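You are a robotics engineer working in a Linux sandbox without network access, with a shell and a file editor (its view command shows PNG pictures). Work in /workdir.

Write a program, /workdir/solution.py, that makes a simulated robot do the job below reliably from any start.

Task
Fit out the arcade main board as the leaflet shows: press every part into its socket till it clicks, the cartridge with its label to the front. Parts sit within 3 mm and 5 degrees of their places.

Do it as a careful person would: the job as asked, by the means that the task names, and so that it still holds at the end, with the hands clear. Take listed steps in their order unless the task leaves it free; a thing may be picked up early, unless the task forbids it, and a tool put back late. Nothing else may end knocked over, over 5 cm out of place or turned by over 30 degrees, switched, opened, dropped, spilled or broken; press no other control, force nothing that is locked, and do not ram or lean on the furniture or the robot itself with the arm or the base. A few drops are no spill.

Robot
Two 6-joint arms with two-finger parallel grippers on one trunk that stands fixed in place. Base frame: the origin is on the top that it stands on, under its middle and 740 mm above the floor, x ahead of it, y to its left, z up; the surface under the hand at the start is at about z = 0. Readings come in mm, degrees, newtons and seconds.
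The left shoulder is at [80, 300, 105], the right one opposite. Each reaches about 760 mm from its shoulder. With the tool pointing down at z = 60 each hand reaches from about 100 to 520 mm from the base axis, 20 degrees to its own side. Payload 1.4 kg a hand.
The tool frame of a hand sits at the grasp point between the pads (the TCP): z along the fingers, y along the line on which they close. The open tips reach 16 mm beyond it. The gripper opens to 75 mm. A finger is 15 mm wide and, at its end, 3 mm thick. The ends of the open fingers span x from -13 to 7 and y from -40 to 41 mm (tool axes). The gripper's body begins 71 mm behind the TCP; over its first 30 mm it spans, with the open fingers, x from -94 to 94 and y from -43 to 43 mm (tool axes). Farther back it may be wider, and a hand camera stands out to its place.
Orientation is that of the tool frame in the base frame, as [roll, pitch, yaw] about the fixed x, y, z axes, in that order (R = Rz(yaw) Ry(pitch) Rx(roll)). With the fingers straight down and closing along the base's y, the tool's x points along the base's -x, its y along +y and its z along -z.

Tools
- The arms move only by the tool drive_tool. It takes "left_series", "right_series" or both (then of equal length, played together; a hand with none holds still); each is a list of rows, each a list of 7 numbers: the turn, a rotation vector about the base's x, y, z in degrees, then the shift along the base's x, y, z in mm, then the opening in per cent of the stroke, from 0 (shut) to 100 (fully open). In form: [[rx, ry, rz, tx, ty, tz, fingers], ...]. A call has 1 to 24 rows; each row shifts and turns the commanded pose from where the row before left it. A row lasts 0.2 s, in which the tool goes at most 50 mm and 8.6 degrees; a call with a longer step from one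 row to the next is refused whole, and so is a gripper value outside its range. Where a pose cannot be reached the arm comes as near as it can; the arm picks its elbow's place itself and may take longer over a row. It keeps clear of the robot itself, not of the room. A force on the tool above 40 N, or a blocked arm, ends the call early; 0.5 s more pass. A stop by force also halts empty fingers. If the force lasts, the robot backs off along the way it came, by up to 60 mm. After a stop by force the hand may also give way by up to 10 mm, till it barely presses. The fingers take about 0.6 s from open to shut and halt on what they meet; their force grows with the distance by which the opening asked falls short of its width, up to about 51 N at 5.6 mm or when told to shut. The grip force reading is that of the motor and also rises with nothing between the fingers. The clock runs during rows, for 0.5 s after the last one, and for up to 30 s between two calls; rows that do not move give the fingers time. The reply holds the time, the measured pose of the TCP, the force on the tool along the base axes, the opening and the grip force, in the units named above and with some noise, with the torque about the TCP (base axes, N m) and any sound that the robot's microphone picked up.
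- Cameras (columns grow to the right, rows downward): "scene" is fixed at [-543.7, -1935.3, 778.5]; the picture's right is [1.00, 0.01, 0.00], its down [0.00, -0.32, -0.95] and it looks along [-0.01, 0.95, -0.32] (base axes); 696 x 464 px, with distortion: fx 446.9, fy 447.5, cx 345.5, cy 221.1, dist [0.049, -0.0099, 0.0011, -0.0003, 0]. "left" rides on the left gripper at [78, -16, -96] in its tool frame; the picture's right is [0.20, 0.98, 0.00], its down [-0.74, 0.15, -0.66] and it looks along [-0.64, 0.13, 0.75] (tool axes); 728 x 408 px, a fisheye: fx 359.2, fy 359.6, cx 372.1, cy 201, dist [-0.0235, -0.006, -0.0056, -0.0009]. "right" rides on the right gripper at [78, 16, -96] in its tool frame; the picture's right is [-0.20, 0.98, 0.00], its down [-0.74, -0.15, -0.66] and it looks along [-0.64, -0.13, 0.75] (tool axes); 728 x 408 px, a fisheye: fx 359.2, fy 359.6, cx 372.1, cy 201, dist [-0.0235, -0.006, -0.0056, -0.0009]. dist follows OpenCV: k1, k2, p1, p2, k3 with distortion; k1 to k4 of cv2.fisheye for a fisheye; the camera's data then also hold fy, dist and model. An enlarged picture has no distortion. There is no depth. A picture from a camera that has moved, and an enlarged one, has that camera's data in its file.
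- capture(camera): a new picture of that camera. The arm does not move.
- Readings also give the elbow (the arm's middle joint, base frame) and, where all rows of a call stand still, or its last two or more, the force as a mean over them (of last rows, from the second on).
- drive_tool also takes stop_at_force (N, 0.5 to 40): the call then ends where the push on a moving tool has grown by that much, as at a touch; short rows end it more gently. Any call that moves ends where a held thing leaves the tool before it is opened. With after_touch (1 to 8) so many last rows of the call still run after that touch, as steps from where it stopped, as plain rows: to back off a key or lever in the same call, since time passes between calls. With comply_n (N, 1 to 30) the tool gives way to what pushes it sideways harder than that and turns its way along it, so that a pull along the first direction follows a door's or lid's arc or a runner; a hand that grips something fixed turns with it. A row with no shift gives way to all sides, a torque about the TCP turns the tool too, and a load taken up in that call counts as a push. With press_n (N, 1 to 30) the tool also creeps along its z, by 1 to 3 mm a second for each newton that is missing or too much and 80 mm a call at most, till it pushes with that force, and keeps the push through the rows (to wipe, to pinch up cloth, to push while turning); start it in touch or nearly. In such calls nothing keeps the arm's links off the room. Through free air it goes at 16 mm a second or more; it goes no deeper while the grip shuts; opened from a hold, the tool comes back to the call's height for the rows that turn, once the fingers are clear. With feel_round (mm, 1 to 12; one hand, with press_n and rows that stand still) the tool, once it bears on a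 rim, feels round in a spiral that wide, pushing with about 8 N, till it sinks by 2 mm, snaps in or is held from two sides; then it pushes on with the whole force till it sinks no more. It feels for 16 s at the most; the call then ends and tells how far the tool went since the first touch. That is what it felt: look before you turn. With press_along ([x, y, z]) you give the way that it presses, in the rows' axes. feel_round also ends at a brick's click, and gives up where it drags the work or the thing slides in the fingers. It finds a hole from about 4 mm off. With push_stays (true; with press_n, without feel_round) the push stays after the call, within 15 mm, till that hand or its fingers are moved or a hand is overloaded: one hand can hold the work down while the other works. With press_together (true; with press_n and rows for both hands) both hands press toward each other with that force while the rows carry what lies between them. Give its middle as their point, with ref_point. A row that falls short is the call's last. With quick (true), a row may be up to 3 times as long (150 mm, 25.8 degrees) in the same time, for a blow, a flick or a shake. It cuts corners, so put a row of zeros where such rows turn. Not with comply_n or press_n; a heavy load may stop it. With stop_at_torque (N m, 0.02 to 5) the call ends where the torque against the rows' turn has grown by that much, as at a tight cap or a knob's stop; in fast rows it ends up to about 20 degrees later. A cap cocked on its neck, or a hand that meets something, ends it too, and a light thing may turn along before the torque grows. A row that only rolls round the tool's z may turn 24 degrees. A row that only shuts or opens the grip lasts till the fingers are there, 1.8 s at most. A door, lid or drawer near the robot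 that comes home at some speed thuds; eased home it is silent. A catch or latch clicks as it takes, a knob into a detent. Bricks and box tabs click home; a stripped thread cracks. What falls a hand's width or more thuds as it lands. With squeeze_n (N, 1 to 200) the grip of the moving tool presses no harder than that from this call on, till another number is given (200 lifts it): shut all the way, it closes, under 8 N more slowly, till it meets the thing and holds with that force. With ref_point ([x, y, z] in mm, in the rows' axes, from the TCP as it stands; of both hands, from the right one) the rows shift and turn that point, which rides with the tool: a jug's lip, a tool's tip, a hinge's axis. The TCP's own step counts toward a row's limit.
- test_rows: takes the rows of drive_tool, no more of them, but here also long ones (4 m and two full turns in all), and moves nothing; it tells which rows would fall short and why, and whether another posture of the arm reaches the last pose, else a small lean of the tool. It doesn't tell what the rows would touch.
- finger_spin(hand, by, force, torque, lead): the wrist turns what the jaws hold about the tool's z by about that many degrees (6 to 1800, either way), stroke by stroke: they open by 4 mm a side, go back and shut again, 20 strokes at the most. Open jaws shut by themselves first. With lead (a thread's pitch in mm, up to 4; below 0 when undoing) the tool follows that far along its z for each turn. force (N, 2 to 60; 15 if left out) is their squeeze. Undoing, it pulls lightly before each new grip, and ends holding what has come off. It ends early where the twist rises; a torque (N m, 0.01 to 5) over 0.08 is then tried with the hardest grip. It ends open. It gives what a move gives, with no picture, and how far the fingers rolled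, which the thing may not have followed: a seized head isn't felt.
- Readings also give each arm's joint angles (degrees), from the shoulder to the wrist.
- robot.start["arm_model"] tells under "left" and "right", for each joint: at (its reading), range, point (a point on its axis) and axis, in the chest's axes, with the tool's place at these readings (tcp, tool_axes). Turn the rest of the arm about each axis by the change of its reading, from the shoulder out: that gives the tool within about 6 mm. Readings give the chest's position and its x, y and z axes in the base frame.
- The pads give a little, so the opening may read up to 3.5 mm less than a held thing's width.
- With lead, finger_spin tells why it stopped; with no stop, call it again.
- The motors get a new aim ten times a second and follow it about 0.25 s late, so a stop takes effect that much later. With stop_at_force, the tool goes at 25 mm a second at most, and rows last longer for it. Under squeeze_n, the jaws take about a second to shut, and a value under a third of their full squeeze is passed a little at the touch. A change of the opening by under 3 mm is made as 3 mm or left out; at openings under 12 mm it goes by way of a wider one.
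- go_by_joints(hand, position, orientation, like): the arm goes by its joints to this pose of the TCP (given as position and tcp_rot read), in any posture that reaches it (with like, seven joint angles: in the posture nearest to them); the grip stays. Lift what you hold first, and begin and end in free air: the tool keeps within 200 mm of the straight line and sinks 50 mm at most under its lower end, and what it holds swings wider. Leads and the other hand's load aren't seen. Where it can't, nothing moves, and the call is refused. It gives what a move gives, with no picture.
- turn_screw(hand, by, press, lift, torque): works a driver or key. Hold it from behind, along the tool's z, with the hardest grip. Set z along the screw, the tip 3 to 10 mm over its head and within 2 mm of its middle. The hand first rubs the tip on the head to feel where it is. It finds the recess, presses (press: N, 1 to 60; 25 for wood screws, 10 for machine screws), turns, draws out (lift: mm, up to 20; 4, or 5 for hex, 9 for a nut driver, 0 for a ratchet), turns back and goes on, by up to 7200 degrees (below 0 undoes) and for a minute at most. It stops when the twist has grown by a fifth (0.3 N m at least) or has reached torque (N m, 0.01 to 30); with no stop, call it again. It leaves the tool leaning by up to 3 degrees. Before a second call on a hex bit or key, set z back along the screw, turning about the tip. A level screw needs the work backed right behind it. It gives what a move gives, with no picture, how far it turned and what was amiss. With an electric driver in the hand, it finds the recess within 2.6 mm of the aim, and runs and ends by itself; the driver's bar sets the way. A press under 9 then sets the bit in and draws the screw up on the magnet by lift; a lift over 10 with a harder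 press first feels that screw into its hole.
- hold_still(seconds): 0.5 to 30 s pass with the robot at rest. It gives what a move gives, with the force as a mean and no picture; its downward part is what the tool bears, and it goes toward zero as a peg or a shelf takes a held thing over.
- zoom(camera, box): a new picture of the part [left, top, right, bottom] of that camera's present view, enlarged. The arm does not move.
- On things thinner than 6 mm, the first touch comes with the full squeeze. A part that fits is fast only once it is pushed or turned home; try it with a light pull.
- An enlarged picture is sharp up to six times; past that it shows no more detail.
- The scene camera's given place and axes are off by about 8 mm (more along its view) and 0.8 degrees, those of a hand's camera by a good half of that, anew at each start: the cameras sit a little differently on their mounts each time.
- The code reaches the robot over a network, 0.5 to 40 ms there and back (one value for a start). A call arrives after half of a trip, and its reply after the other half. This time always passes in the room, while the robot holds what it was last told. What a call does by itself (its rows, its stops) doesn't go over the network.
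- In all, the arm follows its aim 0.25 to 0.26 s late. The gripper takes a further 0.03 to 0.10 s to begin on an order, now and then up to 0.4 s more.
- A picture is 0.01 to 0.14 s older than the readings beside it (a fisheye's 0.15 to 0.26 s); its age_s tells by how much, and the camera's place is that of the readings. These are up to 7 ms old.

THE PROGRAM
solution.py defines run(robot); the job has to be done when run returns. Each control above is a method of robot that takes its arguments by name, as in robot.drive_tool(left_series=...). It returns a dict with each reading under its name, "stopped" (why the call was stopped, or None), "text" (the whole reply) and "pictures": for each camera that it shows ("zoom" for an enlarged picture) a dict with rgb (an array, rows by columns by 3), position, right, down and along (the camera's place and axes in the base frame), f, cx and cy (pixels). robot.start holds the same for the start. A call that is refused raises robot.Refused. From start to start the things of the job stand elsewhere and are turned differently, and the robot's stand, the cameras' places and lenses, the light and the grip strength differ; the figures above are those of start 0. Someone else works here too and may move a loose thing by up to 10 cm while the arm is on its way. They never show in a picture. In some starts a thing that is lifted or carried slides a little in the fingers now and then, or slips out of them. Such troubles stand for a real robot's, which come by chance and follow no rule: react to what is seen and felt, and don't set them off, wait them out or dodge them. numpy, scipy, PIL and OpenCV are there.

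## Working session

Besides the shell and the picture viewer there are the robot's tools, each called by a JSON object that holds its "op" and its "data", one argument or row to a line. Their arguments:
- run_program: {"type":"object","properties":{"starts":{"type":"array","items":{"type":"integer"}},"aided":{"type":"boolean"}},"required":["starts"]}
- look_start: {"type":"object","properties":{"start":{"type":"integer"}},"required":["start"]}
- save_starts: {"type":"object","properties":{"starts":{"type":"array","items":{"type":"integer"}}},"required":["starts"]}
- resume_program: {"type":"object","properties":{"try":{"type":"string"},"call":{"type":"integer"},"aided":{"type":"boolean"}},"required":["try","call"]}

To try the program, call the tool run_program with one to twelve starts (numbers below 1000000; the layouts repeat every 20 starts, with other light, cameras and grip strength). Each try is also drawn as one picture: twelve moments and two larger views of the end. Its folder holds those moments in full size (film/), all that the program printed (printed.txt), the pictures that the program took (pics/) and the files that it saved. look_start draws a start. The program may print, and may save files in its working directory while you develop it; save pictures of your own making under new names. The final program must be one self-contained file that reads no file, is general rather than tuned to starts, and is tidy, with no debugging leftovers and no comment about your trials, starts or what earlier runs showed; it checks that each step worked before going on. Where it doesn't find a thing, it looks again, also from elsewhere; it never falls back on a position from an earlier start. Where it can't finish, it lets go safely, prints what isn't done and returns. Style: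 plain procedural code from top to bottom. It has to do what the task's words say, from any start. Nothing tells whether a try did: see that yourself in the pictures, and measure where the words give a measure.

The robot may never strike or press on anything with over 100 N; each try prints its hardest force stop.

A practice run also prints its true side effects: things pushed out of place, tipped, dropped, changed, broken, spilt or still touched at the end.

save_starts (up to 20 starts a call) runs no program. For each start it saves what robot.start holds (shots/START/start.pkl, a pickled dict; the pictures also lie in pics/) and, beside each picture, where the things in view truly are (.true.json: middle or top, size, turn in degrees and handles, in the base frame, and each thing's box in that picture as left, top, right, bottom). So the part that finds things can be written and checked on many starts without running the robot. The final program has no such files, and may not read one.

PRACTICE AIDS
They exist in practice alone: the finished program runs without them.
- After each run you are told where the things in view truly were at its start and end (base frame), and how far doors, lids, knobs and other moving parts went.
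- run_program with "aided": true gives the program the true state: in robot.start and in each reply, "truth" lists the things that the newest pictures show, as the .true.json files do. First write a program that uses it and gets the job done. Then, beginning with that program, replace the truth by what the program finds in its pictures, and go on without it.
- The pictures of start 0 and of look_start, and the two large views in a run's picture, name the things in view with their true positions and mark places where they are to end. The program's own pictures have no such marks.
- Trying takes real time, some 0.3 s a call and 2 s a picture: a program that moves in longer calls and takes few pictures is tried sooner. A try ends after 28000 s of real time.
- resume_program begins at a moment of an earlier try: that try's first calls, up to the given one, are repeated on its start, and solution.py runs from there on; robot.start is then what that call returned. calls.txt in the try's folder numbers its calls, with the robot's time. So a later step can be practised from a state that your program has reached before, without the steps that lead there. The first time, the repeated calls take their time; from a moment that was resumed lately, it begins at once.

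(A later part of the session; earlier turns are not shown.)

{"op": "run_program", "data": {
  "starts": [45,46,47,48,49,50]
}}

```text
start 45: the program ran to its end; ended at 915 s after 470 calls; force stops 0; side effects: none; picture: runs/023_start45/film.png
truly, at the start (base frame, mm): arcade main board middle [321.0, 38.0, 16.0], turned -89.0 degrees; volume knob middle [370.0, -243.0, 14.0], turned -90.0 degrees; large heat sink middle [274.0, 302.0, 17.0], turned -90.0 degrees; memory card middle [385.0, 380.0, 21.0], turned -90.0 degrees; memory card middle [329.0, 380.0, 21.0], turned -90.0 degrees; sound card middle [269.0, 386.0, 23.0], turned -90.0 degrees; blue relay middle [260.0, -147.0, 20.0], turned -90.0 degrees; blue relay middle [260.0, -195.0, 20.0], turned -90.0 degrees; blue relay middle [260.0, -243.0, 20.0], turned -90.0 degrees; red fuse middle [308.0, -195.0, 16.0], turned -90.0 degrees; orange fuse middle [341.0, -217.0, 16.0], turned -2.0 degrees; terminal plug middle [337.0, -181.0, 17.0], turned -68.0 degrees; terminal plug middle [370.0, -195.0, 17.0], turned -90.0 degrees; wireless dongle middle [308.0, -243.0, 23.0], turned -90.0 degrees; game cartridge middle [364.0, 299.0, 36.0], turned -90.0 degrees; card tray middle [319.0, 344.0, 7.0], turned -90.0 degrees
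truly, at the end (base frame, mm): arcade main board middle [321.0, 38.0, 16.0], turned -89.0 degrees; volume knob middle [263.0, -53.0, 32.0], turned 1.0 degrees; large heat sink middle [318.0, 48.0, 28.0], turned -89.0 degrees; memory card middle [381.0, 118.0, 32.0], turned -89.0 degrees; memory card middle [349.0, 117.0, 32.0], turned -89.0 degrees; sound card middle [311.0, 126.0, 34.0], turned -89.0 degrees; blue relay middle [265.0, 135.0, 31.0], turned -89.0 degrees; blue relay middle [266.0, 63.0, 30.0], turned -89.0 degrees; blue relay middle [266.0, 99.0, 30.0], turned -89.0 degrees; red fuse middle [265.0, 25.0, 26.0], turned -89.0 degrees; orange fuse middle [266.0, -9.0, 27.0], turned -88.0 degrees; terminal plug middle [379.0, -56.0, 27.0], turned -89.0 degrees; terminal plug middle [337.0, -57.0, 27.0], turned -89.0 degrees; wireless dongle middle [297.0, -58.0, 33.0], turned -88.0 degrees; game cartridge middle [379.0, 16.0, 47.0], turned -89.0 degrees; card tray middle [318.0, 344.0, 7.0], turned -90.0 degrees
All parts have clicked home.
pecks  | slips 2 stops 0 calls 470 pics 164

start 46: the program ran to its end; ended at 1116 s after 546 calls; force stops 0; side effects: none; picture: runs/023_start46/film.png
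truly, at the start (base frame, mm): arcade main board middle [376.0, -30.0, 16.0], turned 83.0 degrees; volume knob middle [420.0, -343.0, 14.0], turned -90.0 degrees; large heat sink middle [324.0, 197.0, 17.0], turned -88.0 degrees; memory card middle [433.0, 278.0, 21.0], turned -88.0 degrees; memory card middle [377.0, 277.0, 21.0], turned -88.0 degrees; sound card middle [317.0, 281.0, 23.0], turned -88.0 degrees; blue relay middle [310.0, -247.0, 20.0], turned -90.0 degrees; blue relay middle [310.0, -295.0, 20.0], turned -90.0 degrees; blue relay middle [310.0, -343.0, 20.0], turned -90.0 degrees; red fuse middle [370.0, -300.0, 16.0], turned -54.0 degrees; orange fuse middle [337.0, -286.0, 16.0], turned -80.0 degrees; terminal plug middle [374.0, -244.0, 17.0], turned -169.0 degrees; terminal plug middle [420.0, -295.0, 17.0], turned -90.0 degrees; wireless dongle middle [358.0, -343.0, 23.0], turned -90.0 degrees; game cartridge middle [414.0, 197.0, 36.0], turned -88.0 degrees; component tray middle [370.0, -295.0, 7.0], turned -90.0 degrees
truly, at the end (base frame, mm): arcade main board middle [379.0, -27.0, 16.0], turned 82.0 degrees; volume knob middle [450.0, 55.0, 32.0], turned -7.0 degrees; large heat sink middle [380.0, -37.0, 28.0], turned 82.0 degrees; memory card middle [338.0, -100.0, 32.0], turned 83.0 degrees; memory card middle [307.0, -96.0, 32.0], turned 83.0 degrees; sound card middle [375.0, -115.0, 34.0], turned 83.0 degrees; blue relay middle [429.0, -60.0, 30.0], turned 82.0 degrees; blue relay middle [419.0, -131.0, 30.0], turned 82.0 degrees; blue relay middle [424.0, -95.0, 30.0], turned 82.0 degrees; red fuse middle [436.0, -22.0, 26.0], turned 82.0 degrees; orange fuse middle [440.0, 12.0, 26.0], turned 82.0 degrees; terminal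 plug middle [336.0, 76.0, 27.0], turned -98.0 degrees; terminal plug middle [377.0, 70.0, 27.0], turned 83.0 degrees; wireless dongle middle [417.0, 65.0, 33.0], turned 83.0 degrees; game cartridge middle [324.0, 5.0, 47.0], turned 82.0 degrees; yellow t-shirt middle [349.0, 467.0, 32.0], its own corners (two of the hem, then the upper outer ends) [[345.0, 546.0, 1.0], [353.0, 474.0, 1.0], [251.0, 418.0, 1.0], [426.0, 522.0, 1.0]], the middle of its top edge [327.0, 383.0, 5.0], 20% lying open
All parts have clicked home.
pecks  | slips 0 stops 0 calls 546 pics 167

start 47: the program ran to its end; ended at 1857 s after 1008 calls; force stops 0; side effects: none; picture: runs/023_start47/film.png
truly, at the start (base frame, mm): arcade main board middle [317.0, 34.0, 16.0], turned -3.0 degrees; volume knob middle [370.0, -293.0, 14.0], turned -90.0 degrees; large heat sink middle [275.0, 241.0, 17.0], turned -88.0 degrees; memory card middle [383.0, 324.0, 21.0], turned -88.0 degrees; memory card middle [327.0, 321.0, 21.0], turned -88.0 degrees; sound card middle [267.0, 325.0, 23.0], turned -88.0 degrees; blue relay middle [260.0, -197.0, 20.0], turned -90.0 degrees; blue relay middle [260.0, -245.0, 20.0], turned -90.0 degrees; blue relay middle [260.0, -293.0, 20.0], turned -90.0 degrees; red fuse middle [308.0, -245.0, 16.0], turned -90.0 degrees; orange fuse middle [308.0, -197.0, 16.0], turned -90.0 degrees; terminal plug middle [370.0, -197.0, 17.0], turned -90.0 degrees; terminal plug middle [370.0, -245.0, 17.0], turned -90.0 degrees; wireless dongle middle [308.0, -293.0, 23.0], turned -90.0 degrees; game cartridge middle [365.0, 242.0, 36.0], turned -88.0 degrees; card tray middle [318.0, 285.0, 7.0], turned -88.0 degrees
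truly, at the end (base frame, mm): arcade main board middle [314.0, 36.0, 16.0], turned -1.0 degrees; volume knob middle [403.0, -26.0, 32.0], turned -1.0 degrees; large heat sink middle [304.0, 34.0, 28.0], turned -1.0 degrees; memory card middle [238.0, 100.0, 32.0], turned -1.0 degrees; memory card middle [237.0, 68.0, 32.0], turned -1.0 degrees; sound card middle [226.0, 30.0, 34.0], turned -1.0 degrees; blue relay middle [262.0, -198.0, 20.0], turned -90.0 degrees; blue relay middle [251.0, -16.0, 30.0], turned -2.0 degrees; blue relay middle [287.0, -17.0, 30.0], turned -2.0 degrees; red fuse middle [325.0, -20.0, 26.0], turned -2.0 degrees; orange fuse middle [359.0, -21.0, 26.0], turned -2.0 degrees; terminal plug middle [411.0, 48.0, 27.0], turned -2.0 degrees; terminal plug middle [411.0, 90.0, 28.0], turned -2.0 degrees; wireless dongle middle [410.0, 8.0, 33.0], turned -2.0 degrees; game cartridge middle [340.0, 94.0, 47.0], turned -1.0 degrees; yellow t-shirt middle [299.0, 517.0, 32.0], its own corners (two of the hem, then the upper outer ends) [[295.0, 596.0, 1.0], [303.0, 524.0, 1.0], [201.0, 468.0, 1.0], [376.0, 572.0, 1.0]], the middle of its top edge [277.0, 433.0, 5.0], 20% lying open
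FAILED K1 plan True held True call 410
FAILED K1 plan True held True call 520
FAILED K1 plan True held True call 630
FAILED K1 plan True held True call 741
FAILED K3 plan True held True call 799
FAILED K3 plan True held False call 816
FAILED K3 plan True held False call 828
FAILED VOL plan True held True call 877
Not done: relay in K1
pecks  | slips 0 stops 11 calls 1008 pics 424

start 48: the program ran to its end; ended at 1192 s after 615 calls; force stops 0; side effects: none; picture: runs/023_start48/film.png
truly, at the start (base frame, mm): arcade main board middle [329.0, 20.0, 16.0], turned 78.0 degrees; volume knob middle [420.0, -293.0, 14.0], turned -90.0 degrees; large heat sink middle [318.0, 245.0, 17.0], turned -91.0 degrees; memory card middle [431.0, 320.0, 21.0], turned -91.0 degrees; memory card middle [375.0, 322.0, 21.0], turned -91.0 degrees; sound card middle [316.0, 329.0, 23.0], turned -91.0 degrees; blue relay middle [310.0, -197.0, 20.0], turned -90.0 degrees; blue relay middle [310.0, -245.0, 20.0], turned -90.0 degrees; blue relay middle [310.0, -293.0, 20.0], turned -90.0 degrees; red fuse middle [349.0, -206.0, 16.0], turned 126.0 degrees; orange fuse middle [429.0, -228.0, 16.0], turned -5.0 degrees; terminal plug middle [420.0, -197.0, 17.0], turned -90.0 degrees; terminal plug middle [391.0, -218.0, 17.0], turned -95.0 degrees; wireless dongle middle [358.0, -293.0, 23.0], turned -90.0 degrees; game cartridge middle [408.0, 240.0, 36.0], turned -91.0 degrees; card tray middle [364.0, 286.0, 7.0], turned -91.0 degrees
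truly, at the end (base frame, mm): arcade main board middle [326.0, 23.0, 16.0], turned 78.0 degrees; volume knob middle [403.0, 99.0, 32.0], turned -11.0 degrees; large heat sink middle [327.0, 12.0, 28.0], turned 78.0 degrees; memory card middle [281.0, -48.0, 32.0], turned 78.0 degrees; memory card middle [250.0, -41.0, 32.0], turned 78.0 degrees; sound card middle [316.0, -65.0, 34.0], turned 78.0 degrees; blue relay middle [374.0, -14.0, 30.0], turned 78.0 degrees; blue relay middle [359.0, -84.0, 30.0], turned 78.0 degrees; blue relay middle [367.0, -49.0, 30.0], turned 79.0 degrees; red fuse middle [384.0, 23.0, 26.0], turned -102.0 degrees; orange fuse middle [391.0, 56.0, 26.0], turned 78.0 degrees; terminal plug middle [291.0, 128.0, 28.0], turned 78.0 degrees; terminal plug middle [332.0, 119.0, 27.0], turned 78.0 degrees; wireless dongle middle [371.0, 111.0, 33.0], turned 78.0 degrees; game cartridge middle [274.0, 58.0, 47.0], turned 78.0 degrees; yellow t-shirt middle [349.0, 517.0, 32.0], its own corners (two of the hem, then the upper outer ends) [[345.0, 596.0, 1.0], [353.0, 524.0, 1.0], [251.0, 468.0, 1.0], [426.0, 572.0, 1.0]], the middle of its top edge [327.0, 433.0, 5.0], 20% lying open
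All parts have clicked home.
pecks  | slips 0 stops 0 calls 615 pics 209

start 49: the program ran to its end; ended at 1867 s after 1003 calls; force stops 0; side effects: none; picture: runs/023_start49/film.png
truly, at the start (base frame, mm): arcade main board middle [372.0, 23.0, 16.0], turned 106.0 degrees; volume knob middle [423.0, -297.0, 14.0], turned -89.0 degrees; large heat sink middle [336.0, 252.0, 17.0], turned -84.0 degrees; memory card middle [439.0, 341.0, 21.0], turned -84.0 degrees; memory card middle [383.0, 335.0, 21.0], turned -84.0 degrees; sound card middle [323.0, 335.0, 23.0], turned -84.0 degrees; blue relay middle [311.0, -203.0, 20.0], turned -89.0 degrees; blue relay middle [312.0, -251.0, 20.0], turned -89.0 degrees; blue relay middle [313.0, -299.0, 20.0], turned -89.0 degrees; red fuse middle [346.0, -270.0, 16.0], turned 27.0 degrees; orange fuse middle [359.0, -202.0, 16.0], turned -89.0 degrees; terminal plug middle [421.0, -201.0, 17.0], turned -89.0 degrees; terminal plug middle [403.0, -261.0, 17.0], turned -77.0 degrees; wireless dongle middle [361.0, -298.0, 23.0], turned -89.0 degrees; game cartridge middle [426.0, 258.0, 36.0], turned -84.0 degrees; card tray middle [377.0, 299.0, 7.0], turned -84.0 degrees
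truly, at the end (base frame, mm): arcade main board middle [370.0, 19.0, 16.0], turned 107.0 degrees; volume knob middle [402.0, 122.0, 32.0], turned 16.0 degrees; large heat sink middle [376.0, 10.0, 28.0], turned 107.0 degrees; memory card middle [364.0, -64.0, 32.0], turned 107.0 degrees; memory card middle [334.0, -74.0, 32.0], turned 107.0 degrees; sound card middle [403.0, -63.0, 34.0], turned 107.0 degrees; blue relay middle [429.0, 10.0, 30.0], turned 107.0 degrees; blue relay middle [312.0, -252.0, 20.0], turned -89.0 degrees; blue relay middle [440.0, -25.0, 31.0], turned 107.0 degrees; red fuse middle [420.0, 46.0, 27.0], turned 107.0 degrees; orange fuse middle [411.0, 79.0, 26.0], turned 107.0 degrees; terminal plug middle [329.0, 107.0, 27.0], turned 107.0 degrees; terminal plug middle [289.0, 95.0, 28.0], turned 107.0 degrees; wireless dongle middle [367.0, 118.0, 33.0], turned 107.0 degrees; game cartridge middle [308.0, 25.0, 47.0], turned 107.0 degrees; yellow t-shirt middle [349.0, 517.0, 32.0], its own corners (two of the hem, then the upper outer ends) [[345.0, 596.0, 1.0], [353.0, 524.0, 1.0], [251.0, 468.0, 1.0], [426.0, 572.0, 1.0]], the middle of its top edge [327.0, 433.0, 5.0], 20% lying open
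FAILED USB plan True held False call 248
FAILED USB plan True held False call 267
FAILED K1 plan True held True call 465
FAILED K1 plan True held True call 575
FAILED K1 plan True held True call 686
FAILED K1 plan True held True call 797
Not done: relay in K1
pecks  | slips 3 stops 0 calls 1003 pics 411

start 50: the program ran to its end; ended at 1114 s after 534 calls; force stops 0; side effects: none; picture: runs/023_start50/film.png
truly, at the start (base frame, mm): arcade main board middle [255.0, -25.0, 16.0], turned -76.0 degrees; volume knob middle [320.0, -343.0, 14.0], turned -90.0 degrees; large heat sink middle [225.0, 193.0, 17.0], turned -90.0 degrees; memory card middle [336.0, 271.0, 21.0], turned -90.0 degrees; memory card middle [280.0, 271.0, 21.0], turned -90.0 degrees; sound card middle [220.0, 277.0, 23.0], turned -90.0 degrees; blue relay middle [210.0, -247.0, 20.0], turned -90.0 degrees; blue relay middle [210.0, -295.0, 20.0], turned -90.0 degrees; blue relay middle [210.0, -343.0, 20.0], turned -90.0 degrees; red fuse middle [280.0, -291.0, 16.0], turned 37.0 degrees; orange fuse middle [280.0, -244.0, 8.0], turned 135.0 degrees; terminal plug middle [304.0, -248.0, 17.0], turned -107.0 degrees; terminal plug middle [320.0, -295.0, 17.0], turned -90.0 degrees; wireless dongle middle [258.0, -343.0, 23.0], turned -90.0 degrees; game cartridge middle [315.0, 190.0, 36.0], turned -90.0 degrees; component tray middle [270.0, -295.0, 7.0], turned -90.0 degrees
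truly, at the end (base frame, mm): arcade main board middle [255.0, -24.0, 16.0], turned -76.0 degrees; volume knob middle [219.0, -126.0, 32.0], turned 104.0 degrees; large heat sink middle [250.0, -15.0, 28.0], turned -76.0 degrees; memory card middle [297.0, 66.0, 32.0], turned -76.0 degrees; memory card middle [266.0, 59.0, 32.0], turned -76.0 degrees; sound card middle [220.0, 277.0, 23.0], turned -90.0 degrees; blue relay middle [197.0, -12.0, 31.0], turned -76.0 degrees; blue relay middle [188.0, 23.0, 30.0], turned -76.0 degrees; blue relay middle [179.0, 57.0, 31.0], turned -76.0 degrees; red fuse middle [204.0, -50.0, 26.0], turned 104.0 degrees; orange fuse middle [280.0, -244.0, 8.0], turned 135.0 degrees; terminal plug middle [292.0, -114.0, 27.0], turned -76.0 degrees; terminal plug middle [333.0, -104.0, 28.0], turned -76.0 degrees; wireless dongle middle [254.0, -124.0, 33.0], turned -77.0 degrees; game cartridge middle [317.0, -33.0, 47.0], turned -76.0 degrees; yellow t-shirt middle [249.0, 467.0, 32.0], its own corners (two of the hem, then the upper outer ends) [[245.0, 546.0, 1.0], [253.0, 474.0, 1.0], [151.0, 418.0, 1.0], [326.0, 522.0, 1.0]], the middle of its top edge [227.0, 383.0, 5.0], 20% lying open
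FAILED SOUND plan False held False call 87
FAILED SOUND plan False held False call 100
FAILED SOUND plan False held False call 112
FAILED SOUND plan False held False call 124
FAILED 5 A plan False held False call 440
FAILED 5 A plan False held False call 453
FAILED 5 A plan False held False call 464
FAILED 5 A plan False held False call 475
Not done: sound card in SOUND, orange fuse in 5 A
pecks K1:0/6- K1:1/22 10 A:0/6- 10 A:1/22 | slips 2 stops 0 calls 534 pics 193
```

```bash
cd /workdir/runs; awk '/^K1/{c++} c==1' 023_start47/debug.txt | cut -c1-200 | head -34; echo; grep DRIVE 023_start47/debug.txt | cut -c1-260 | sed 's/"[a-z]* joints allow[^"]*"//' | head -12
```

```text
K1 {'cost': 2.0, 'opening': 29.0, 'quarter': 0.0, 'lean': 0.0} call 319
      [87] standing
    standing 0.78 [-0.   0.  -0.2  1.1 -0.7 -0. ] z 5.0
      [88] standing
    standing 0.73 [-0.   0.  -0.  -0.6  0.2 -0. ] z 4.9
      [89] standing
    standing 0.74 [-0.   0.  -0.  -0.3  0.4 -0. ] z 4.9
    miss [-0.1 -0.  -0.4]
    lifted [-0.  -0.3  0.   0.5  0.8 -0.3] [1.5, 0.4, 0.5]
      [90] held
    held 0.69 [ 0.1 -0.1  0.  -0.1  0.7  0. ] 0.73 [ 0.1 -1.2 -0.  -0.7  0.6  0.7]  17.2
      [91] board
      [92] held
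    held 0.66 [ 0.1 -0.1  0.   0.1 -0.   0. ] 0.69 [ 0.   2.   0.   0.2 -0.2  0.6]  17.2
      [93] board
      [94] held
    held 0.61 [ 0.1  0.2  0.   0.1 -0.1  0. ] 0.62 [ 0.   2.6  0.   0.6 -0.1  0.5]  17.2
      [95] board
      [96] board
      [97] held
    held 0.72 [ 0.  -0.1  0.  -0.1  0.   0. ] 0.73 [-0.   1.8  0.   0.1 -0.   0.5]  17.2
      [98] board
      [99] held
    held 0.60 [ 0.1  0.2  0.   0.1 -0.1  0. ] 0.60 [ 0.   2.6  0.   0.6 -0.1  0.5]  17.2
      [100] board
      [101] board
      [102] held
    held 0.72 [-0.  -0.2  0.  -0.2  0.   0. ] 0.72 [-0.1  1.7  0.1  0.1 -0.   0.4]  17.2
      [103] board
      [104] held
    held 0.64 [ 0.1  0.1  0.   0.1 -0.1  0. ] 0.64 [ 0.   2.3  0.   0.5 -0.2  0.5]  17.2
      [105] board
      [106] board
      [107] held

   DRIVE [, 'stops so far: 1', 'stopped in row 3 (left hand): the arm was blocked; the commanded pose is now the measured one']
   DRIVE astray [ 3.4  0.3 -1.2  0.8 -0.8 -4. ]
   DRIVE astray [-0.8  2.  -3.3  0.7  0.2  0.4]
   DRIVE astray [ 0.1  1.6 -3.5  1.4 -0.5 -0.6]
   DRIVE astray [-0.   2.  -3.6  1.5 -0.6 -0.5]
   DRIVE astray [ 3.1 -1.6  0.3  1.6 -0.5 -3.9]
   DRIVE astray [ 0.5  1.8 -3.3  1.  -0.4 -1.2]
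   DRIVE astray [ 2.5  0.1 -0.7  0.8 -0.3 -3.3]
   DRIVE astray [ 0.5  2.1 -3.4  1.2  0.1 -1.1]
   DRIVE astray [ 2.4 -0.1 -0.1  0.4  0.  -3.6]
   DRIVE astray [ 0.4  1.8 -3.3  0.9 -0.  -1.1]
```

```bash
cd /workdir/runs; awk '/^K1/{c++} c==1' 023_start49/debug.txt | cut -c1-200 | head -28; echo;  awk '/^USB/{c++} c==1' 023_start49/debug.txt | cut -c1-200 | head -12; echo; grep "front plug\|found plug" 023_start46/debug.txt; grep "found sound\|^SOUND" 023_start50/debug.txt | head -4
```

```text
K1 {'cost': 0.0, 'opening': 29.0, 'quarter': 0.0, 'lean': 0.0} call 372
      [98] standing
    standing 0.75 [-0.   0.  -0.2  0.3  0.1 -0. ] z 5.0
      [99] standing
    standing 0.73 [-0.   0.  -0.1 -0.6  0.1 -0.1] z 4.9
      [100] standing
    standing 0.72 [-0.   0.  -0.1 -0.1  0.  -0.1] z 4.8
    miss [ 0.1 -0.1  0.4]
    lifted [ 0.1 -0.1  0.3  0.2 -0.1  0.4] [-0.3, -0.8, -0.8]
      [101] held
    held 0.66 [ 0.1  0.1  0.  -0.2  0.7  0. ] 0.72 [ 0.1 -1.3 -0.  -0.8  0.6  0.6]  17.0
      [102] board
      [103] held
    held 0.68 [ 0.1 -0.2  0.   0.1 -0.1  0. ] 0.72 [ 0.1 -1.  -0.  -0.5 -0.2  0.6]  17.0
      [104] board
      [105] held
    held 0.59 [0.  0.  0.  0.  0.1 0. ] 0.62 [-0.   0.2  0.  -0.2  0.   0.4]  17.0
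      [106] board
      [107] board
      [108] held
    held 0.71 [ 0.  -0.1  0.  -0.1 -0.1  0. ] 0.72 [ 0.  -1.  -0.  -0.5 -0.1  0.4]  16.8
      [109] board
      [110] held
    held 0.59 [0.  0.1 0.  0.1 0.1 0. ] 0.59 [-0.   2.4  0.1  0.5 -0.   0.4]  16.8
      [111] board
      [112] board
      [113] held
    held 0.71 [ 0.  -0.1 -0.  -0.1 -0.1  0. ] 0.73 [-0.  -0.7 -0.  -0.4 -0.1  0.4]  16.8

USB {'cost': 8.0, 'opening': 19.0, 'quarter': 0.0, 'lean': -10.0} call 239
      [58] standing
    standing 0.51 [-0.  -0.   0.   0.2  0.5  0. ] z 5.0
      [59] standing
    standing 0.35 [-0.  -0.   0.1 -0.6  0.9  0. ] z 5.0
      [60] standing
    standing 0.28 [-0.   0.  -0.  -1.5  0.1 -0. ] z 5.0
  FAILED USB
tray 0.94 [ 367.5 -252.5] -90
      [61] tray
      [62] tray
      [63] tray

   front plug [0.63 0.  ] [0.37 0.  ]
   front plug [0.   0.52] [0.   0.96]
  found plug [([370.0, -248.0, 6.0], 11, np.float64(0.62)), ([415.0, -299.0, 6.0], 90, np.float64(0.61))]
  found sound card []
SOUND {'cost': 1000.0} call 87
  found sound card []
SOUND {'cost': 1000.0} call 100
```

```bash
cd /workdir; ls; ls runs | tail -20; wc -l src/*.py; cat src/p0_head.py src/p1_geom.py
```

```text
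__pycache__
dev
pics
runs
shots
solution.py
src
start0
v
012_start0
013_start40
014_start40
014_start41
015_start42
015_start43
015_start44
016_start42
017_start42
018_start42
019_start44
020_start43
021_start43
022_start44
023_start45
023_start46
023_start47
023_start48
023_start49
023_start50
    35 src/dev_tail.py
    59 src/e1.py
   111 src/e2.py
   116 src/e3.py
     6 src/ed.py
   106 src/p0_head.py
   305 src/p1_geom.py
   270 src/p2_board.py
    43 src/p3_tray.py
   287 src/p4_parts.py
   135 src/p5_look.py
   197 src/p6_plan.py
   220 src/p7_work.py
    84 src/p9_run.py
    25 src/resume.py
    55 src/t_dither.py
    98 src/t_drag.py
    22 src/t_feel.py
    13 src/t_off.py
    20 src/t_push.py
    79 src/t_survey.py
  2286 total
"""Fit out the arcade main board: every part pressed into its socket, in the leaflet's order.

Lengths are in mm, angles in degrees, forces in N.  A pose is a 4 x 4 matrix in the base frame.
The yellow vias of the board tell where a hand's camera truly is; from them the program learns
the errors of both arms, and it aims each part by a picture that shows part and board together.
"""
import itertools

import cv2
import numpy as np
from scipy.optimize import least_squares
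from scipy.spatial import ConvexHull, cKDTree
from scipy.spatial.transform import Rotation

# ---------------------------------------------------------------------------------------------
# The robot

SIDE = {"left": 1, "right": -1}
JOINT_LOW = np.array([-140.0, -85.0, -86.0, -176.0, -86.0, -117.0])
JOINT_HIGH = np.array([140.0, 115.0, 83.0, -3.0, 86.0, 117.0])
# Degrees by which each joint gives way to one N m.
JOINT_GIVE = np.array([0.72, 0.74, 0.82, 6.5, 6.4, 5.7])
# Degrees of command that each joint's friction swallows, and a shake that dies away through them.
STICTION = np.array([0.25, 0.7, -0.7, 0.35, 0.35, 0.35])
SHAKE = (2.3, -2.0, 1.7, -1.4, 1.2, -1.0, 0.8, -0.6)
CLEAR_HEIGHT = 90.0
STROKE = 75.0
TIP = 16.0
# Sections of a finger: height along the tool's z, least x, thickness.
FINGER = np.array([(16, -5.5, 2.5), (0, -22, 7), (-16, -40, 11), (-38, -71, 17), (-55, -95, 29)])
# Errors of an arm: joint zeros (6), sag of joints 2 to 5 per N m (4), lean and shift of its
# foot (2 + 3), turn and shift of its camera (3 + 3).
ERROR_MEAN = np.r_[np.zeros(6), 0.02, 0.1, 0.8, 0.7, np.zeros(11)]
ERROR_SPREAD = np.r_[[2.0] * 6, 0.05, 0.08, 0.3, 0.3, 0.8, 0.8, [1.0] * 3, [0.3] * 3, [3.0] * 3]

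# ---------------------------------------------------------------------------------------------
# The board: origin in the middle of its blue face, x to the right, y to the back

PCB_TOP = 16.0
VIAS = np.array([
    (-107.75, 51.54), (-102.90, -24.80), (-92.05, 43.49), (-84.48, 36.69), (-82.03, -0.63),
    (-81.73, -54.67), (-72.44, -43.36), (-57.50, -69.86), (-57.19, 48.65), (-57.17, 52.07),
    (-54.16, -5.63), (-53.52, 23.65), (-53.47, -42.82), (-42.73, -33.21), (-42.32, 12.62),
    (-36.30, 38.20), (-20.73, 64.06), (-17.31, -43.21), (-14.88, -37.37), (-8.84, 30.86),
    (-5.31, -73.65), (-1.86, -55.06), (-0.44, -34.79), (7.70, -41.78), (8.38, 25.58),
    (10.72, 49.11), (12.38, 44.48), (17.26, 39.56), (21.22, -10.64), (22.82, -23.66),
    (29.55, -21.66), (38.97, -4.93), (40.26, 44.34), (51.54, 22.90), (53.23, -40.48),
    (55.54, 45.34), (57.94, 61.29), (58.07, -49.07), (58.68, 13.61), (61.67, 58.86),
    (62.53, -35.01), (62.94, 52.45), (62.96, -3.43), (69.66, -23.35), (75.93, -62.61),
    (75.95, -65.25), (80.48, -7.37), (83.52, -11.64), (84.24, -23.94), (100.47, -45.62),
    (100.74, -39.60), (101.05, -59.78), (106.07, -8.02), (107.65, 37.88), (108.30, 72.44),
    (116.21, 13.34), (119.15, -11.22)])
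BOARD_HALF = np.array([128.0, 88.0])
TRAY_HALF = np.array([85.0, 98.0])
TRAY_FLOOR = 5.0

# The sockets in the leaflet's order: the part that each takes, its x and y, and the heights of
# its floor and its mouth.
SOCKETS = {
    "CPU": ("heat sink", -10, -3, -0.2, 4.8),
    "SOUND": ("sound card", -88, -8, -0.2, 5.8),
    "RAM 2": ("memory card", -78, 30, -0.2, 5.8),
    "RAM 1": ("memory card", -78, 62, -0.2, 5.8),
    "GAME": ("cartridge", 24, 58, -0.2, 11.8),
    "USB": ("dongle", 96, -26, -0.2, 8.8),
    "KEYS": ("plug", 96, 56, -0.2, 6.8),
    "STICK": ("plug", 96, 14, -0.2, 6.8),
    "K1": ("relay", -98, -54, -0.2, 6.8),
    "K2": ("relay", -62, -54, -0.2, 6.8),
    "K3": ("relay", -26, -54, -0.2, 6.8),
    "VOL": ("knob", 90, -60, 6.0, 16.0),
    "5 A": ("orange fuse", 46, -56, -0.2, 6.8),
    "10 A": ("red fuse", 12, -56, -0.2, 6.8),
}

# ---------------------------------------------------------------------------------------------
# The parts: origin in the middle of the foot, x along the long side, the front towards -y.
# half: half length and width of the body, which reaches from low to top; edge: its rounding;
# taper: by how much it is narrower below;
# foot: half length and width below the body; tips: height at which the fingertips hold it;
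# free: how far it sinks into its socket under a light push, at the least; push: the most it gets;
# hue: range of its colour; mark: dark spots that only the front has.

KINDS = {
    "heat sink": dict(half=(20, 20), low=0, top=24, edge=0, foot=(20, 20), tips=9, free=3, push=27,
                      hue="striped"),
    "sound card": dict(half=(21, 0.8), low=0, top=36, edge=0, foot=(21, 0.8), tips=16, free=3, push=22,
                       hue=(-20, 11)),
    "memory card": dict(half=(34, 0.8), low=0, top=31, edge=0, foot=(34, 0.8), tips=14, free=3, push=22,
                        hue=(100, 170)),
    "cartridge": dict(half=(28, 6), low=12, top=62, edge=1.5, foot=(26, 4), tips=38, free=3, push=32,
                      hue=(36, 65), mark=[(x, z) for x in (-19, -16, 16, 19) for z in (33, 39, 45)]),
    "dongle": dict(half=(8.5, 4), low=10, top=35, edge=1.5, foot=(6, 2.3), tips=18, free=0.5, push=22,
                   hue="white"),
    "plug": dict(half=(12, 7), low=7, top=23, edge=0.6, foot=(10, 3.5), tips=10, free=0.5, push=22,
                 hue=(100, 170), mark=[(x, 14) for x in (-8.4, -2.8, 2.8, 8.4)]),
    "relay": dict(half=(11, 9), low=7, top=29, edge=1.0, foot=(8, 6), tips=13, free=0.5, push=22,
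                  hue=(205, 245)),
    "knob": dict(half=(10, 10), low=0, top=18, edge=1.0, foot=(10, 10), tips=5, free=3, push=22,
                 hue="dark"),
    "orange fuse": dict(half=(10, 3), low=8.3, top=21, edge=0.3, foot=(7.5, 1.6), tips=10, free=0.5, push=22,
                        hue=(11, 36), taper=0.6),
    "red fuse": dict(half=(10, 3), low=8.3, top=21, edge=0.3, foot=(7.5, 1.6), tips=10, free=0.5, push=22,
                     hue=(-20, 11), taper=0.6),
}
TRAY_KINDS = {"left": list(KINDS)[:4], "right": list(KINDS)[4:]}

# What the program knows at present; run() fills it.
state = {}


# ---------------------------------------------------------------------------------------------
# Poses

def turn(axis, angle):
    """The pose turned by an angle about axis 0, 1 or 2."""
    c, s = np.cos(np.radians(angle)), np.sin(np.radians(angle))
    i, j = (axis + 1) % 3, (axis + 2) % 3
    pose = np.eye(4)
    pose[i, i], pose[i, j], pose[j, i], pose[j, j] = c, -s, s, c
    return pose


def shift(x, y, z):
    pose = np.eye(4)
    pose[:3, 3] = x, y, z
    return pose


def nudge(step):
    """The pose of a rotation vector and a shift, given as six numbers."""
    pose = shift(*step[3:6])
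    pose[:3, :3] = cv2.Rodrigues(np.radians(np.asarray(step[:3], float)))[0]
    return pose


def inverse(pose):
    back = np.eye(4)
    back[:3, :3] = pose[:3, :3].T
    back[:3, 3] = -pose[:3, :3].T @ pose[:3, 3]
    return back


def place(pose, points):
    return np.asarray(points, float) @ pose[:3, :3].T + pose[:3, 3]


def difference(target, pose):
    """Rotation vector and shift, in the common axes, that lead from a pose to a target."""
    spin = Rotation.from_matrix(target[:3, :3] @ pose[:3, :3].T).as_rotvec(degrees=True)
    return np.r_[spin, target[:3, 3] - pose[:3, 3]]


def moved(pose, step):
    """The pose after a step as difference() gives it."""
    result = pose.copy()
    result[:3, :3] = nudge(step)[:3, :3] @ pose[:3, :3]
    result[:3, 3] += step[3:]
    return result


def heading(pose):
    return np.degrees(np.arctan2(pose[1, 0], pose[0, 0]))


def wrap(angle):
    return (angle + 180.0) % 360.0 - 180.0


def level(x, y, z, yaw):
    return shift(x, y, z) @ turn(2, yaw)


DOWN = turn(1, 180.0)


# ---------------------------------------------------------------------------------------------
# The arms: ideal chain, and the errors between what the motors read and what is true

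def chain(hand, q):
    """The tool's pose at these joint angles, and the frames of the joints."""
    frames = [shift(60, 300 * SIDE[hand], 0) @ turn(2, q[0])]
    for link, axis, angle in (((20, 0, 105), 1, q[1]), ((0, 0, 264), 1, q[2]),
                              ((245, 0, 60), 1, q[3]), ((0, 0, -73.9), 0, q[4]),
                              ((0, 0, 0), 2, q[5])):
        joint = turn(axis, angle)
        joint[:3, 3] = link
        frames.append(frames[-1] @ joint)
    return frames[-1] @ shift(-44, 0, -166.4) @ DOWN, frames


def joints(hand, pose):
    """Joint angles for a tool pose, and about how many degrees they keep from their ends."""
    wrist = pose[:3, 3] - 44 * pose[:3, 0] - 166.4 * pose[:3, 2] - (60, 300 * SIDE[hand], 105)
    swing = np.arctan2(wrist[1], wrist[0])
    axes = turn(2, -np.degrees(swing))[:3, :3] @ pose[:3, :3]
    pitch = np.arctan2(axes[2, 2], axes[0, 2])
    out = np.hypot(wrist[0], wrist[1]) - 20 - 73.9 * np.cos(pitch)
    up = wrist[2] - 73.9 * np.sin(pitch)
    span = np.hypot(out, up)
    upper = np.arctan2(up, out) + np.arccos(np.clip((6071 + span ** 2) / (528 * span), -1, 1))
    fore = np.arctan2(up - 264 * np.sin(upper), out - 264 * np.cos(upper)) - np.arctan2(60, 245)
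    ahead = np.array([np.sin(pitch), 0, -np.cos(pitch)])
    roll = np.arctan2(ahead @ axes[:, 1], ahead @ axes[:, 0])
    q = np.degrees([swing, np.pi / 2 - upper, upper - fore - np.pi / 2, fore - pitch - np.pi / 2,
                    np.arcsin(np.clip(axes[1, 2], -1, 1)), roll])
    return q, min((q - JOINT_LOW).min(), (JOINT_HIGH - q).min(), (510 - span) / 2)


def posture(hand, reading):
    """Joint angles, ideal pose and the torques of the arm's weight at joints 2 to 5."""
    q = joints(hand, reading)[0]
    ideal, frames = chain(hand, q)
    at = [frame[:3, 3] for frame in frames]
    masses = [(1, 1.0, (at[1] + at[2]) / 2), (2, 1.0, (at[2] + at[3]) / 2), (2, 0.5, at[3]),
              (4, 0.5, at[4]), (4, 0.7, at[4] + 85 * ideal[:3, 2])]
    load = np.zeros(4)
    for j, axis in ((1, 1), (2, 1), (3, 1), (4, 0)):
        lever = sum(mass * (point - at[j]) for link, mass, point in masses if link >= j)
        load[j - 1] = 0.00981 * (lever[0] * frames[j][1, axis] - lever[1] * frames[j][0, axis])
    return q, ideal, load


def arm_error(hand, stance, errors):
    """The motion that takes a pose as read to the true one, in a posture."""
    q, ideal, load = stance
    bent = q + errors[:6]
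    bent[1:5] += errors[6:10] * load
    foot = shift(60, 300 * SIDE[hand], 0)
    lean = foot @ nudge(np.r_[errors[10:12], 0, errors[12:15]]) @ inverse(foot)
    return lean @ chain(hand, bent)[0] @ inverse(ideal)


def reading(hand):
    reply = state["reply"]
    pose = shift(*reply[hand + "_position"])
    pose[:3, :3] = Rotation.from_euler("xyz", reply[hand + "_tcp_rot"], degrees=True).as_matrix()
    return pose


def truly(hand, read):
    return arm_error(hand, posture(hand, read), state["errors"][hand]) @ read


def tool(hand):
    """Where the tool truly is."""
    return truly(hand, reading(hand))


def reading_for(hand, pose):
    """What the motors must read for the tool to be truly at this pose."""
    read = pose
    for _ in range(3):
        read = inverse(arm_error(hand, posture(hand, read), state["errors"][hand])) @ pose
    return read


def reach(hand, pose):
    """Degrees to spare at a true pose; below zero it is out of reach."""
    q, spare = joints(hand, pose)
    if spare < -12 or spare > 25:
        return spare
    return joints(hand, reading_for(hand, pose))[1]


def bent(hand, pose, change):
    """The pose after a small change of the joint angles."""
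    q = joints(hand, pose)[0]
    return moved(pose, difference(chain(hand, q + change)[0], chain(hand, q)[0]))


def strained(hand, read, point, force, twist=0.0):
    """The command that makes the soft joints, at this reading, exert a force through a point."""
    frames = chain(hand, joints(hand, read)[0])[1]
    axes = np.array([frame[:3, axis] for frame, axis in zip(frames, (2, 1, 1, 1, 0, 2))])
    moments = np.cross(point - np.array([frame[:3, 3] for frame in frames]), force) / 1000
    torques = (axes * (moments + (0, 0, twist))).sum(1)
    return bent(hand, read, torques * JOINT_GIVE)


def eased(hand, pose, spare=4.0):
    """The pose, leaned about the TCP no more than it takes to bring it within reach."""
    out = np.degrees(np.arctan2(pose[1, 3] - 300 * SIDE[hand], pose[0, 3] - 60))
    axis, leaned = -turn(2, out)[:3, 1], pose
    for lean in range(0, 46, 3):
        leaned = moved(pose, np.r_[lean * axis, 0, 0, 0])
        q = joints(hand, leaned)[0]
        if q[3] < JOINT_HIGH[3] - spare and q[2] > JOINT_LOW[2] + 28:
            break
    return leaned


# ---------------------------------------------------------------------------------------------
# Moving

def drive(hand, commands, length=30.0, **options):
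    """Leads the commanded pose through a list of poses; tells whether it got to the end."""
    opening = float(np.clip(100 * state["opening"][hand] / STROKE, 0, 100))
    steps = []
    for before, after in zip([state["command"][hand], *commands], commands):
        step = difference(after, before)
        count = int(max(np.linalg.norm(step[3:]) / length, np.linalg.norm(step[:3]) / 7.5)) + 1
        steps += [step / count] * count
    for first in range(0, len(steps), 24):
        rows = [[*map(float, step), opening] for step in steps[first:first + 24]]
        reply = state["robot"].drive_tool(**{hand + "_series": rows}, **options)
        state["reply"] = reply
        state["clicked"] |= any(line.startswith("heard") and ("snap" in line or "click" in line)
                                for line in reply["text"].splitlines())
        for line in reply["text"].splitlines():  #D
            if line.startswith("heard"): say("      ", line)  #D
        if reply["stopped"] or "out of reach" in reply["text"]:
            state["command"][hand] = bent(hand, reading(hand), state["slack"][hand])
            say("   DRIVE", [l for l in reply["text"].splitlines() if not l.startswith(("left_", "right_", "clock", "chest"))])  #D
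            return False
    state["command"][hand] = commands[-1]
    return True


def command_for(hand, pose):
    """The command that brings the tool to rest at a true pose."""
    return bent(hand, reading_for(hand, pose), state["slack"][hand])


def sweep(hand, start, end):
    """Poses between two others, evenly spaced in the joints and never sagging."""
    first, last = joints(hand, start)[0], joints(hand, end)[0]
    count = int(max(np.abs(last - first).max() / 6, np.linalg.norm((end - start)[:3, 3]) / 25)) + 1
    poses = []
    for share in np.arange(1, count) / count:
        pose = chain(hand, first + (last - first) * share)[0]
        pose[2, 3] = max(pose[2, 3], start[2, 3] + (end - start)[2, 3] * share)
        poses.append(eased(hand, pose, 1.0))
    return poses


def settle(hand, pose, by_way_of=()):
    """Brings the tool to rest at a true pose near by, or at the end of a list of commands.

    A last small shake frees the joints from their friction, so that they stop in one place.
    """
    end = command_for(hand, pose)
    if not drive(hand, [*by_way_of, end, *(bent(hand, end, size * STICTION) for size in SHAKE), end]):
        return False
    slack = joints(hand, end)[0] - joints(hand, reading(hand))[0]
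    if np.abs(slack).max() > 3:
        say("   DRIVE astray", slack.round(1))  #D
        state["command"][hand] = bent(hand, reading(hand), state["slack"][hand])
        return False
    state["slack"][hand] = 0.35 * state["slack"][hand] + 0.65 * slack
    return True


def jiggle(hand, end, length, twist=0.0, stay=2):
    """Leads the command straight to another with a quiver that keeps joints and parts from sticking."""
    start = state["command"][hand]
    step, quiver = difference(end, start), STICTION + (0, 0, 0, 0, 0, twist)
    count = int(np.linalg.norm(step[3:]) / length) + 1
    return drive(hand, [bent(hand, moved(start, step * min((i + 1) / count, 1)), (-1) ** i * quiver)
                        for i in range(count + stay)] + [end])


def glide(hand, pose, length=15.0):
    """Moves the tool along a straight line to a true pose."""
    return drive(hand, [command_for(hand, pose)], length)


def set_opening(hand, width):
    state["opening"][hand] = width
    return drive(hand, [state["command"][hand]] * 3)


def grip_width(hand):
    return state["reply"][hand + "_grip_width"]


def facing(hand, x, y, z, roll=0.0, lean=0.0, side=0.0):
    """Tool pose whose heading is counted from the line out of the arm's foot."""
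    out = np.degrees(np.arctan2(y - 300 * SIDE[hand], x - 60))
    return shift(x, y, z) @ turn(2, out) @ turn(1, -lean) @ turn(0, side) @ turn(2, roll) @ DOWN


def overhead(hand, pose):
    """The reachable pose over another at which fingers and load clear everything."""
    points = [(x, y, TIP) for x in (-6, 6) for y in (-40, 40)] + [(-95, 0, -55)]
    if state["held"][hand]:
        points += list(place(state["held"][hand]["in hand"], part_corners(state["held"][hand]["kind"])))
    above = eased(hand, pose)
    for _ in range(3):
        rise = above[2, 3] - pose[2, 3] + max(CLEAR_HEIGHT - place(above, points)[:, 2].min(), 0)
        above = eased(hand, shift(0, 0, rise) @ pose)
    return above


def fly(hand, pose, opening=None):
    """Goes up, across and down to a true pose; the fingers take a new opening at the top."""
    here = tool(hand)
    if opening is not None and opening > state["opening"][hand] and here[2, 3] < CLEAR_HEIGHT:
        if not drive(hand, [command_for(hand, overhead(hand, here))]):
            return False
    if opening is not None:
        state["opening"][hand] = opening
    start, end = overhead(hand, here), overhead(hand, pose)
    way = [start, *sweep(hand, start, end), end] if np.abs(difference(pose, here)).max() > 12 else []
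    if end[2, 3] > pose[2, 3] + 30 and way:
        way.append(eased(hand, shift(0, 0, 25) @ pose))
    return settle(hand, pose, [command_for(hand, each) for each in way])


def park(hand):
    return fly(hand, facing(hand, 230, 400 * SIDE[hand], 140))
```

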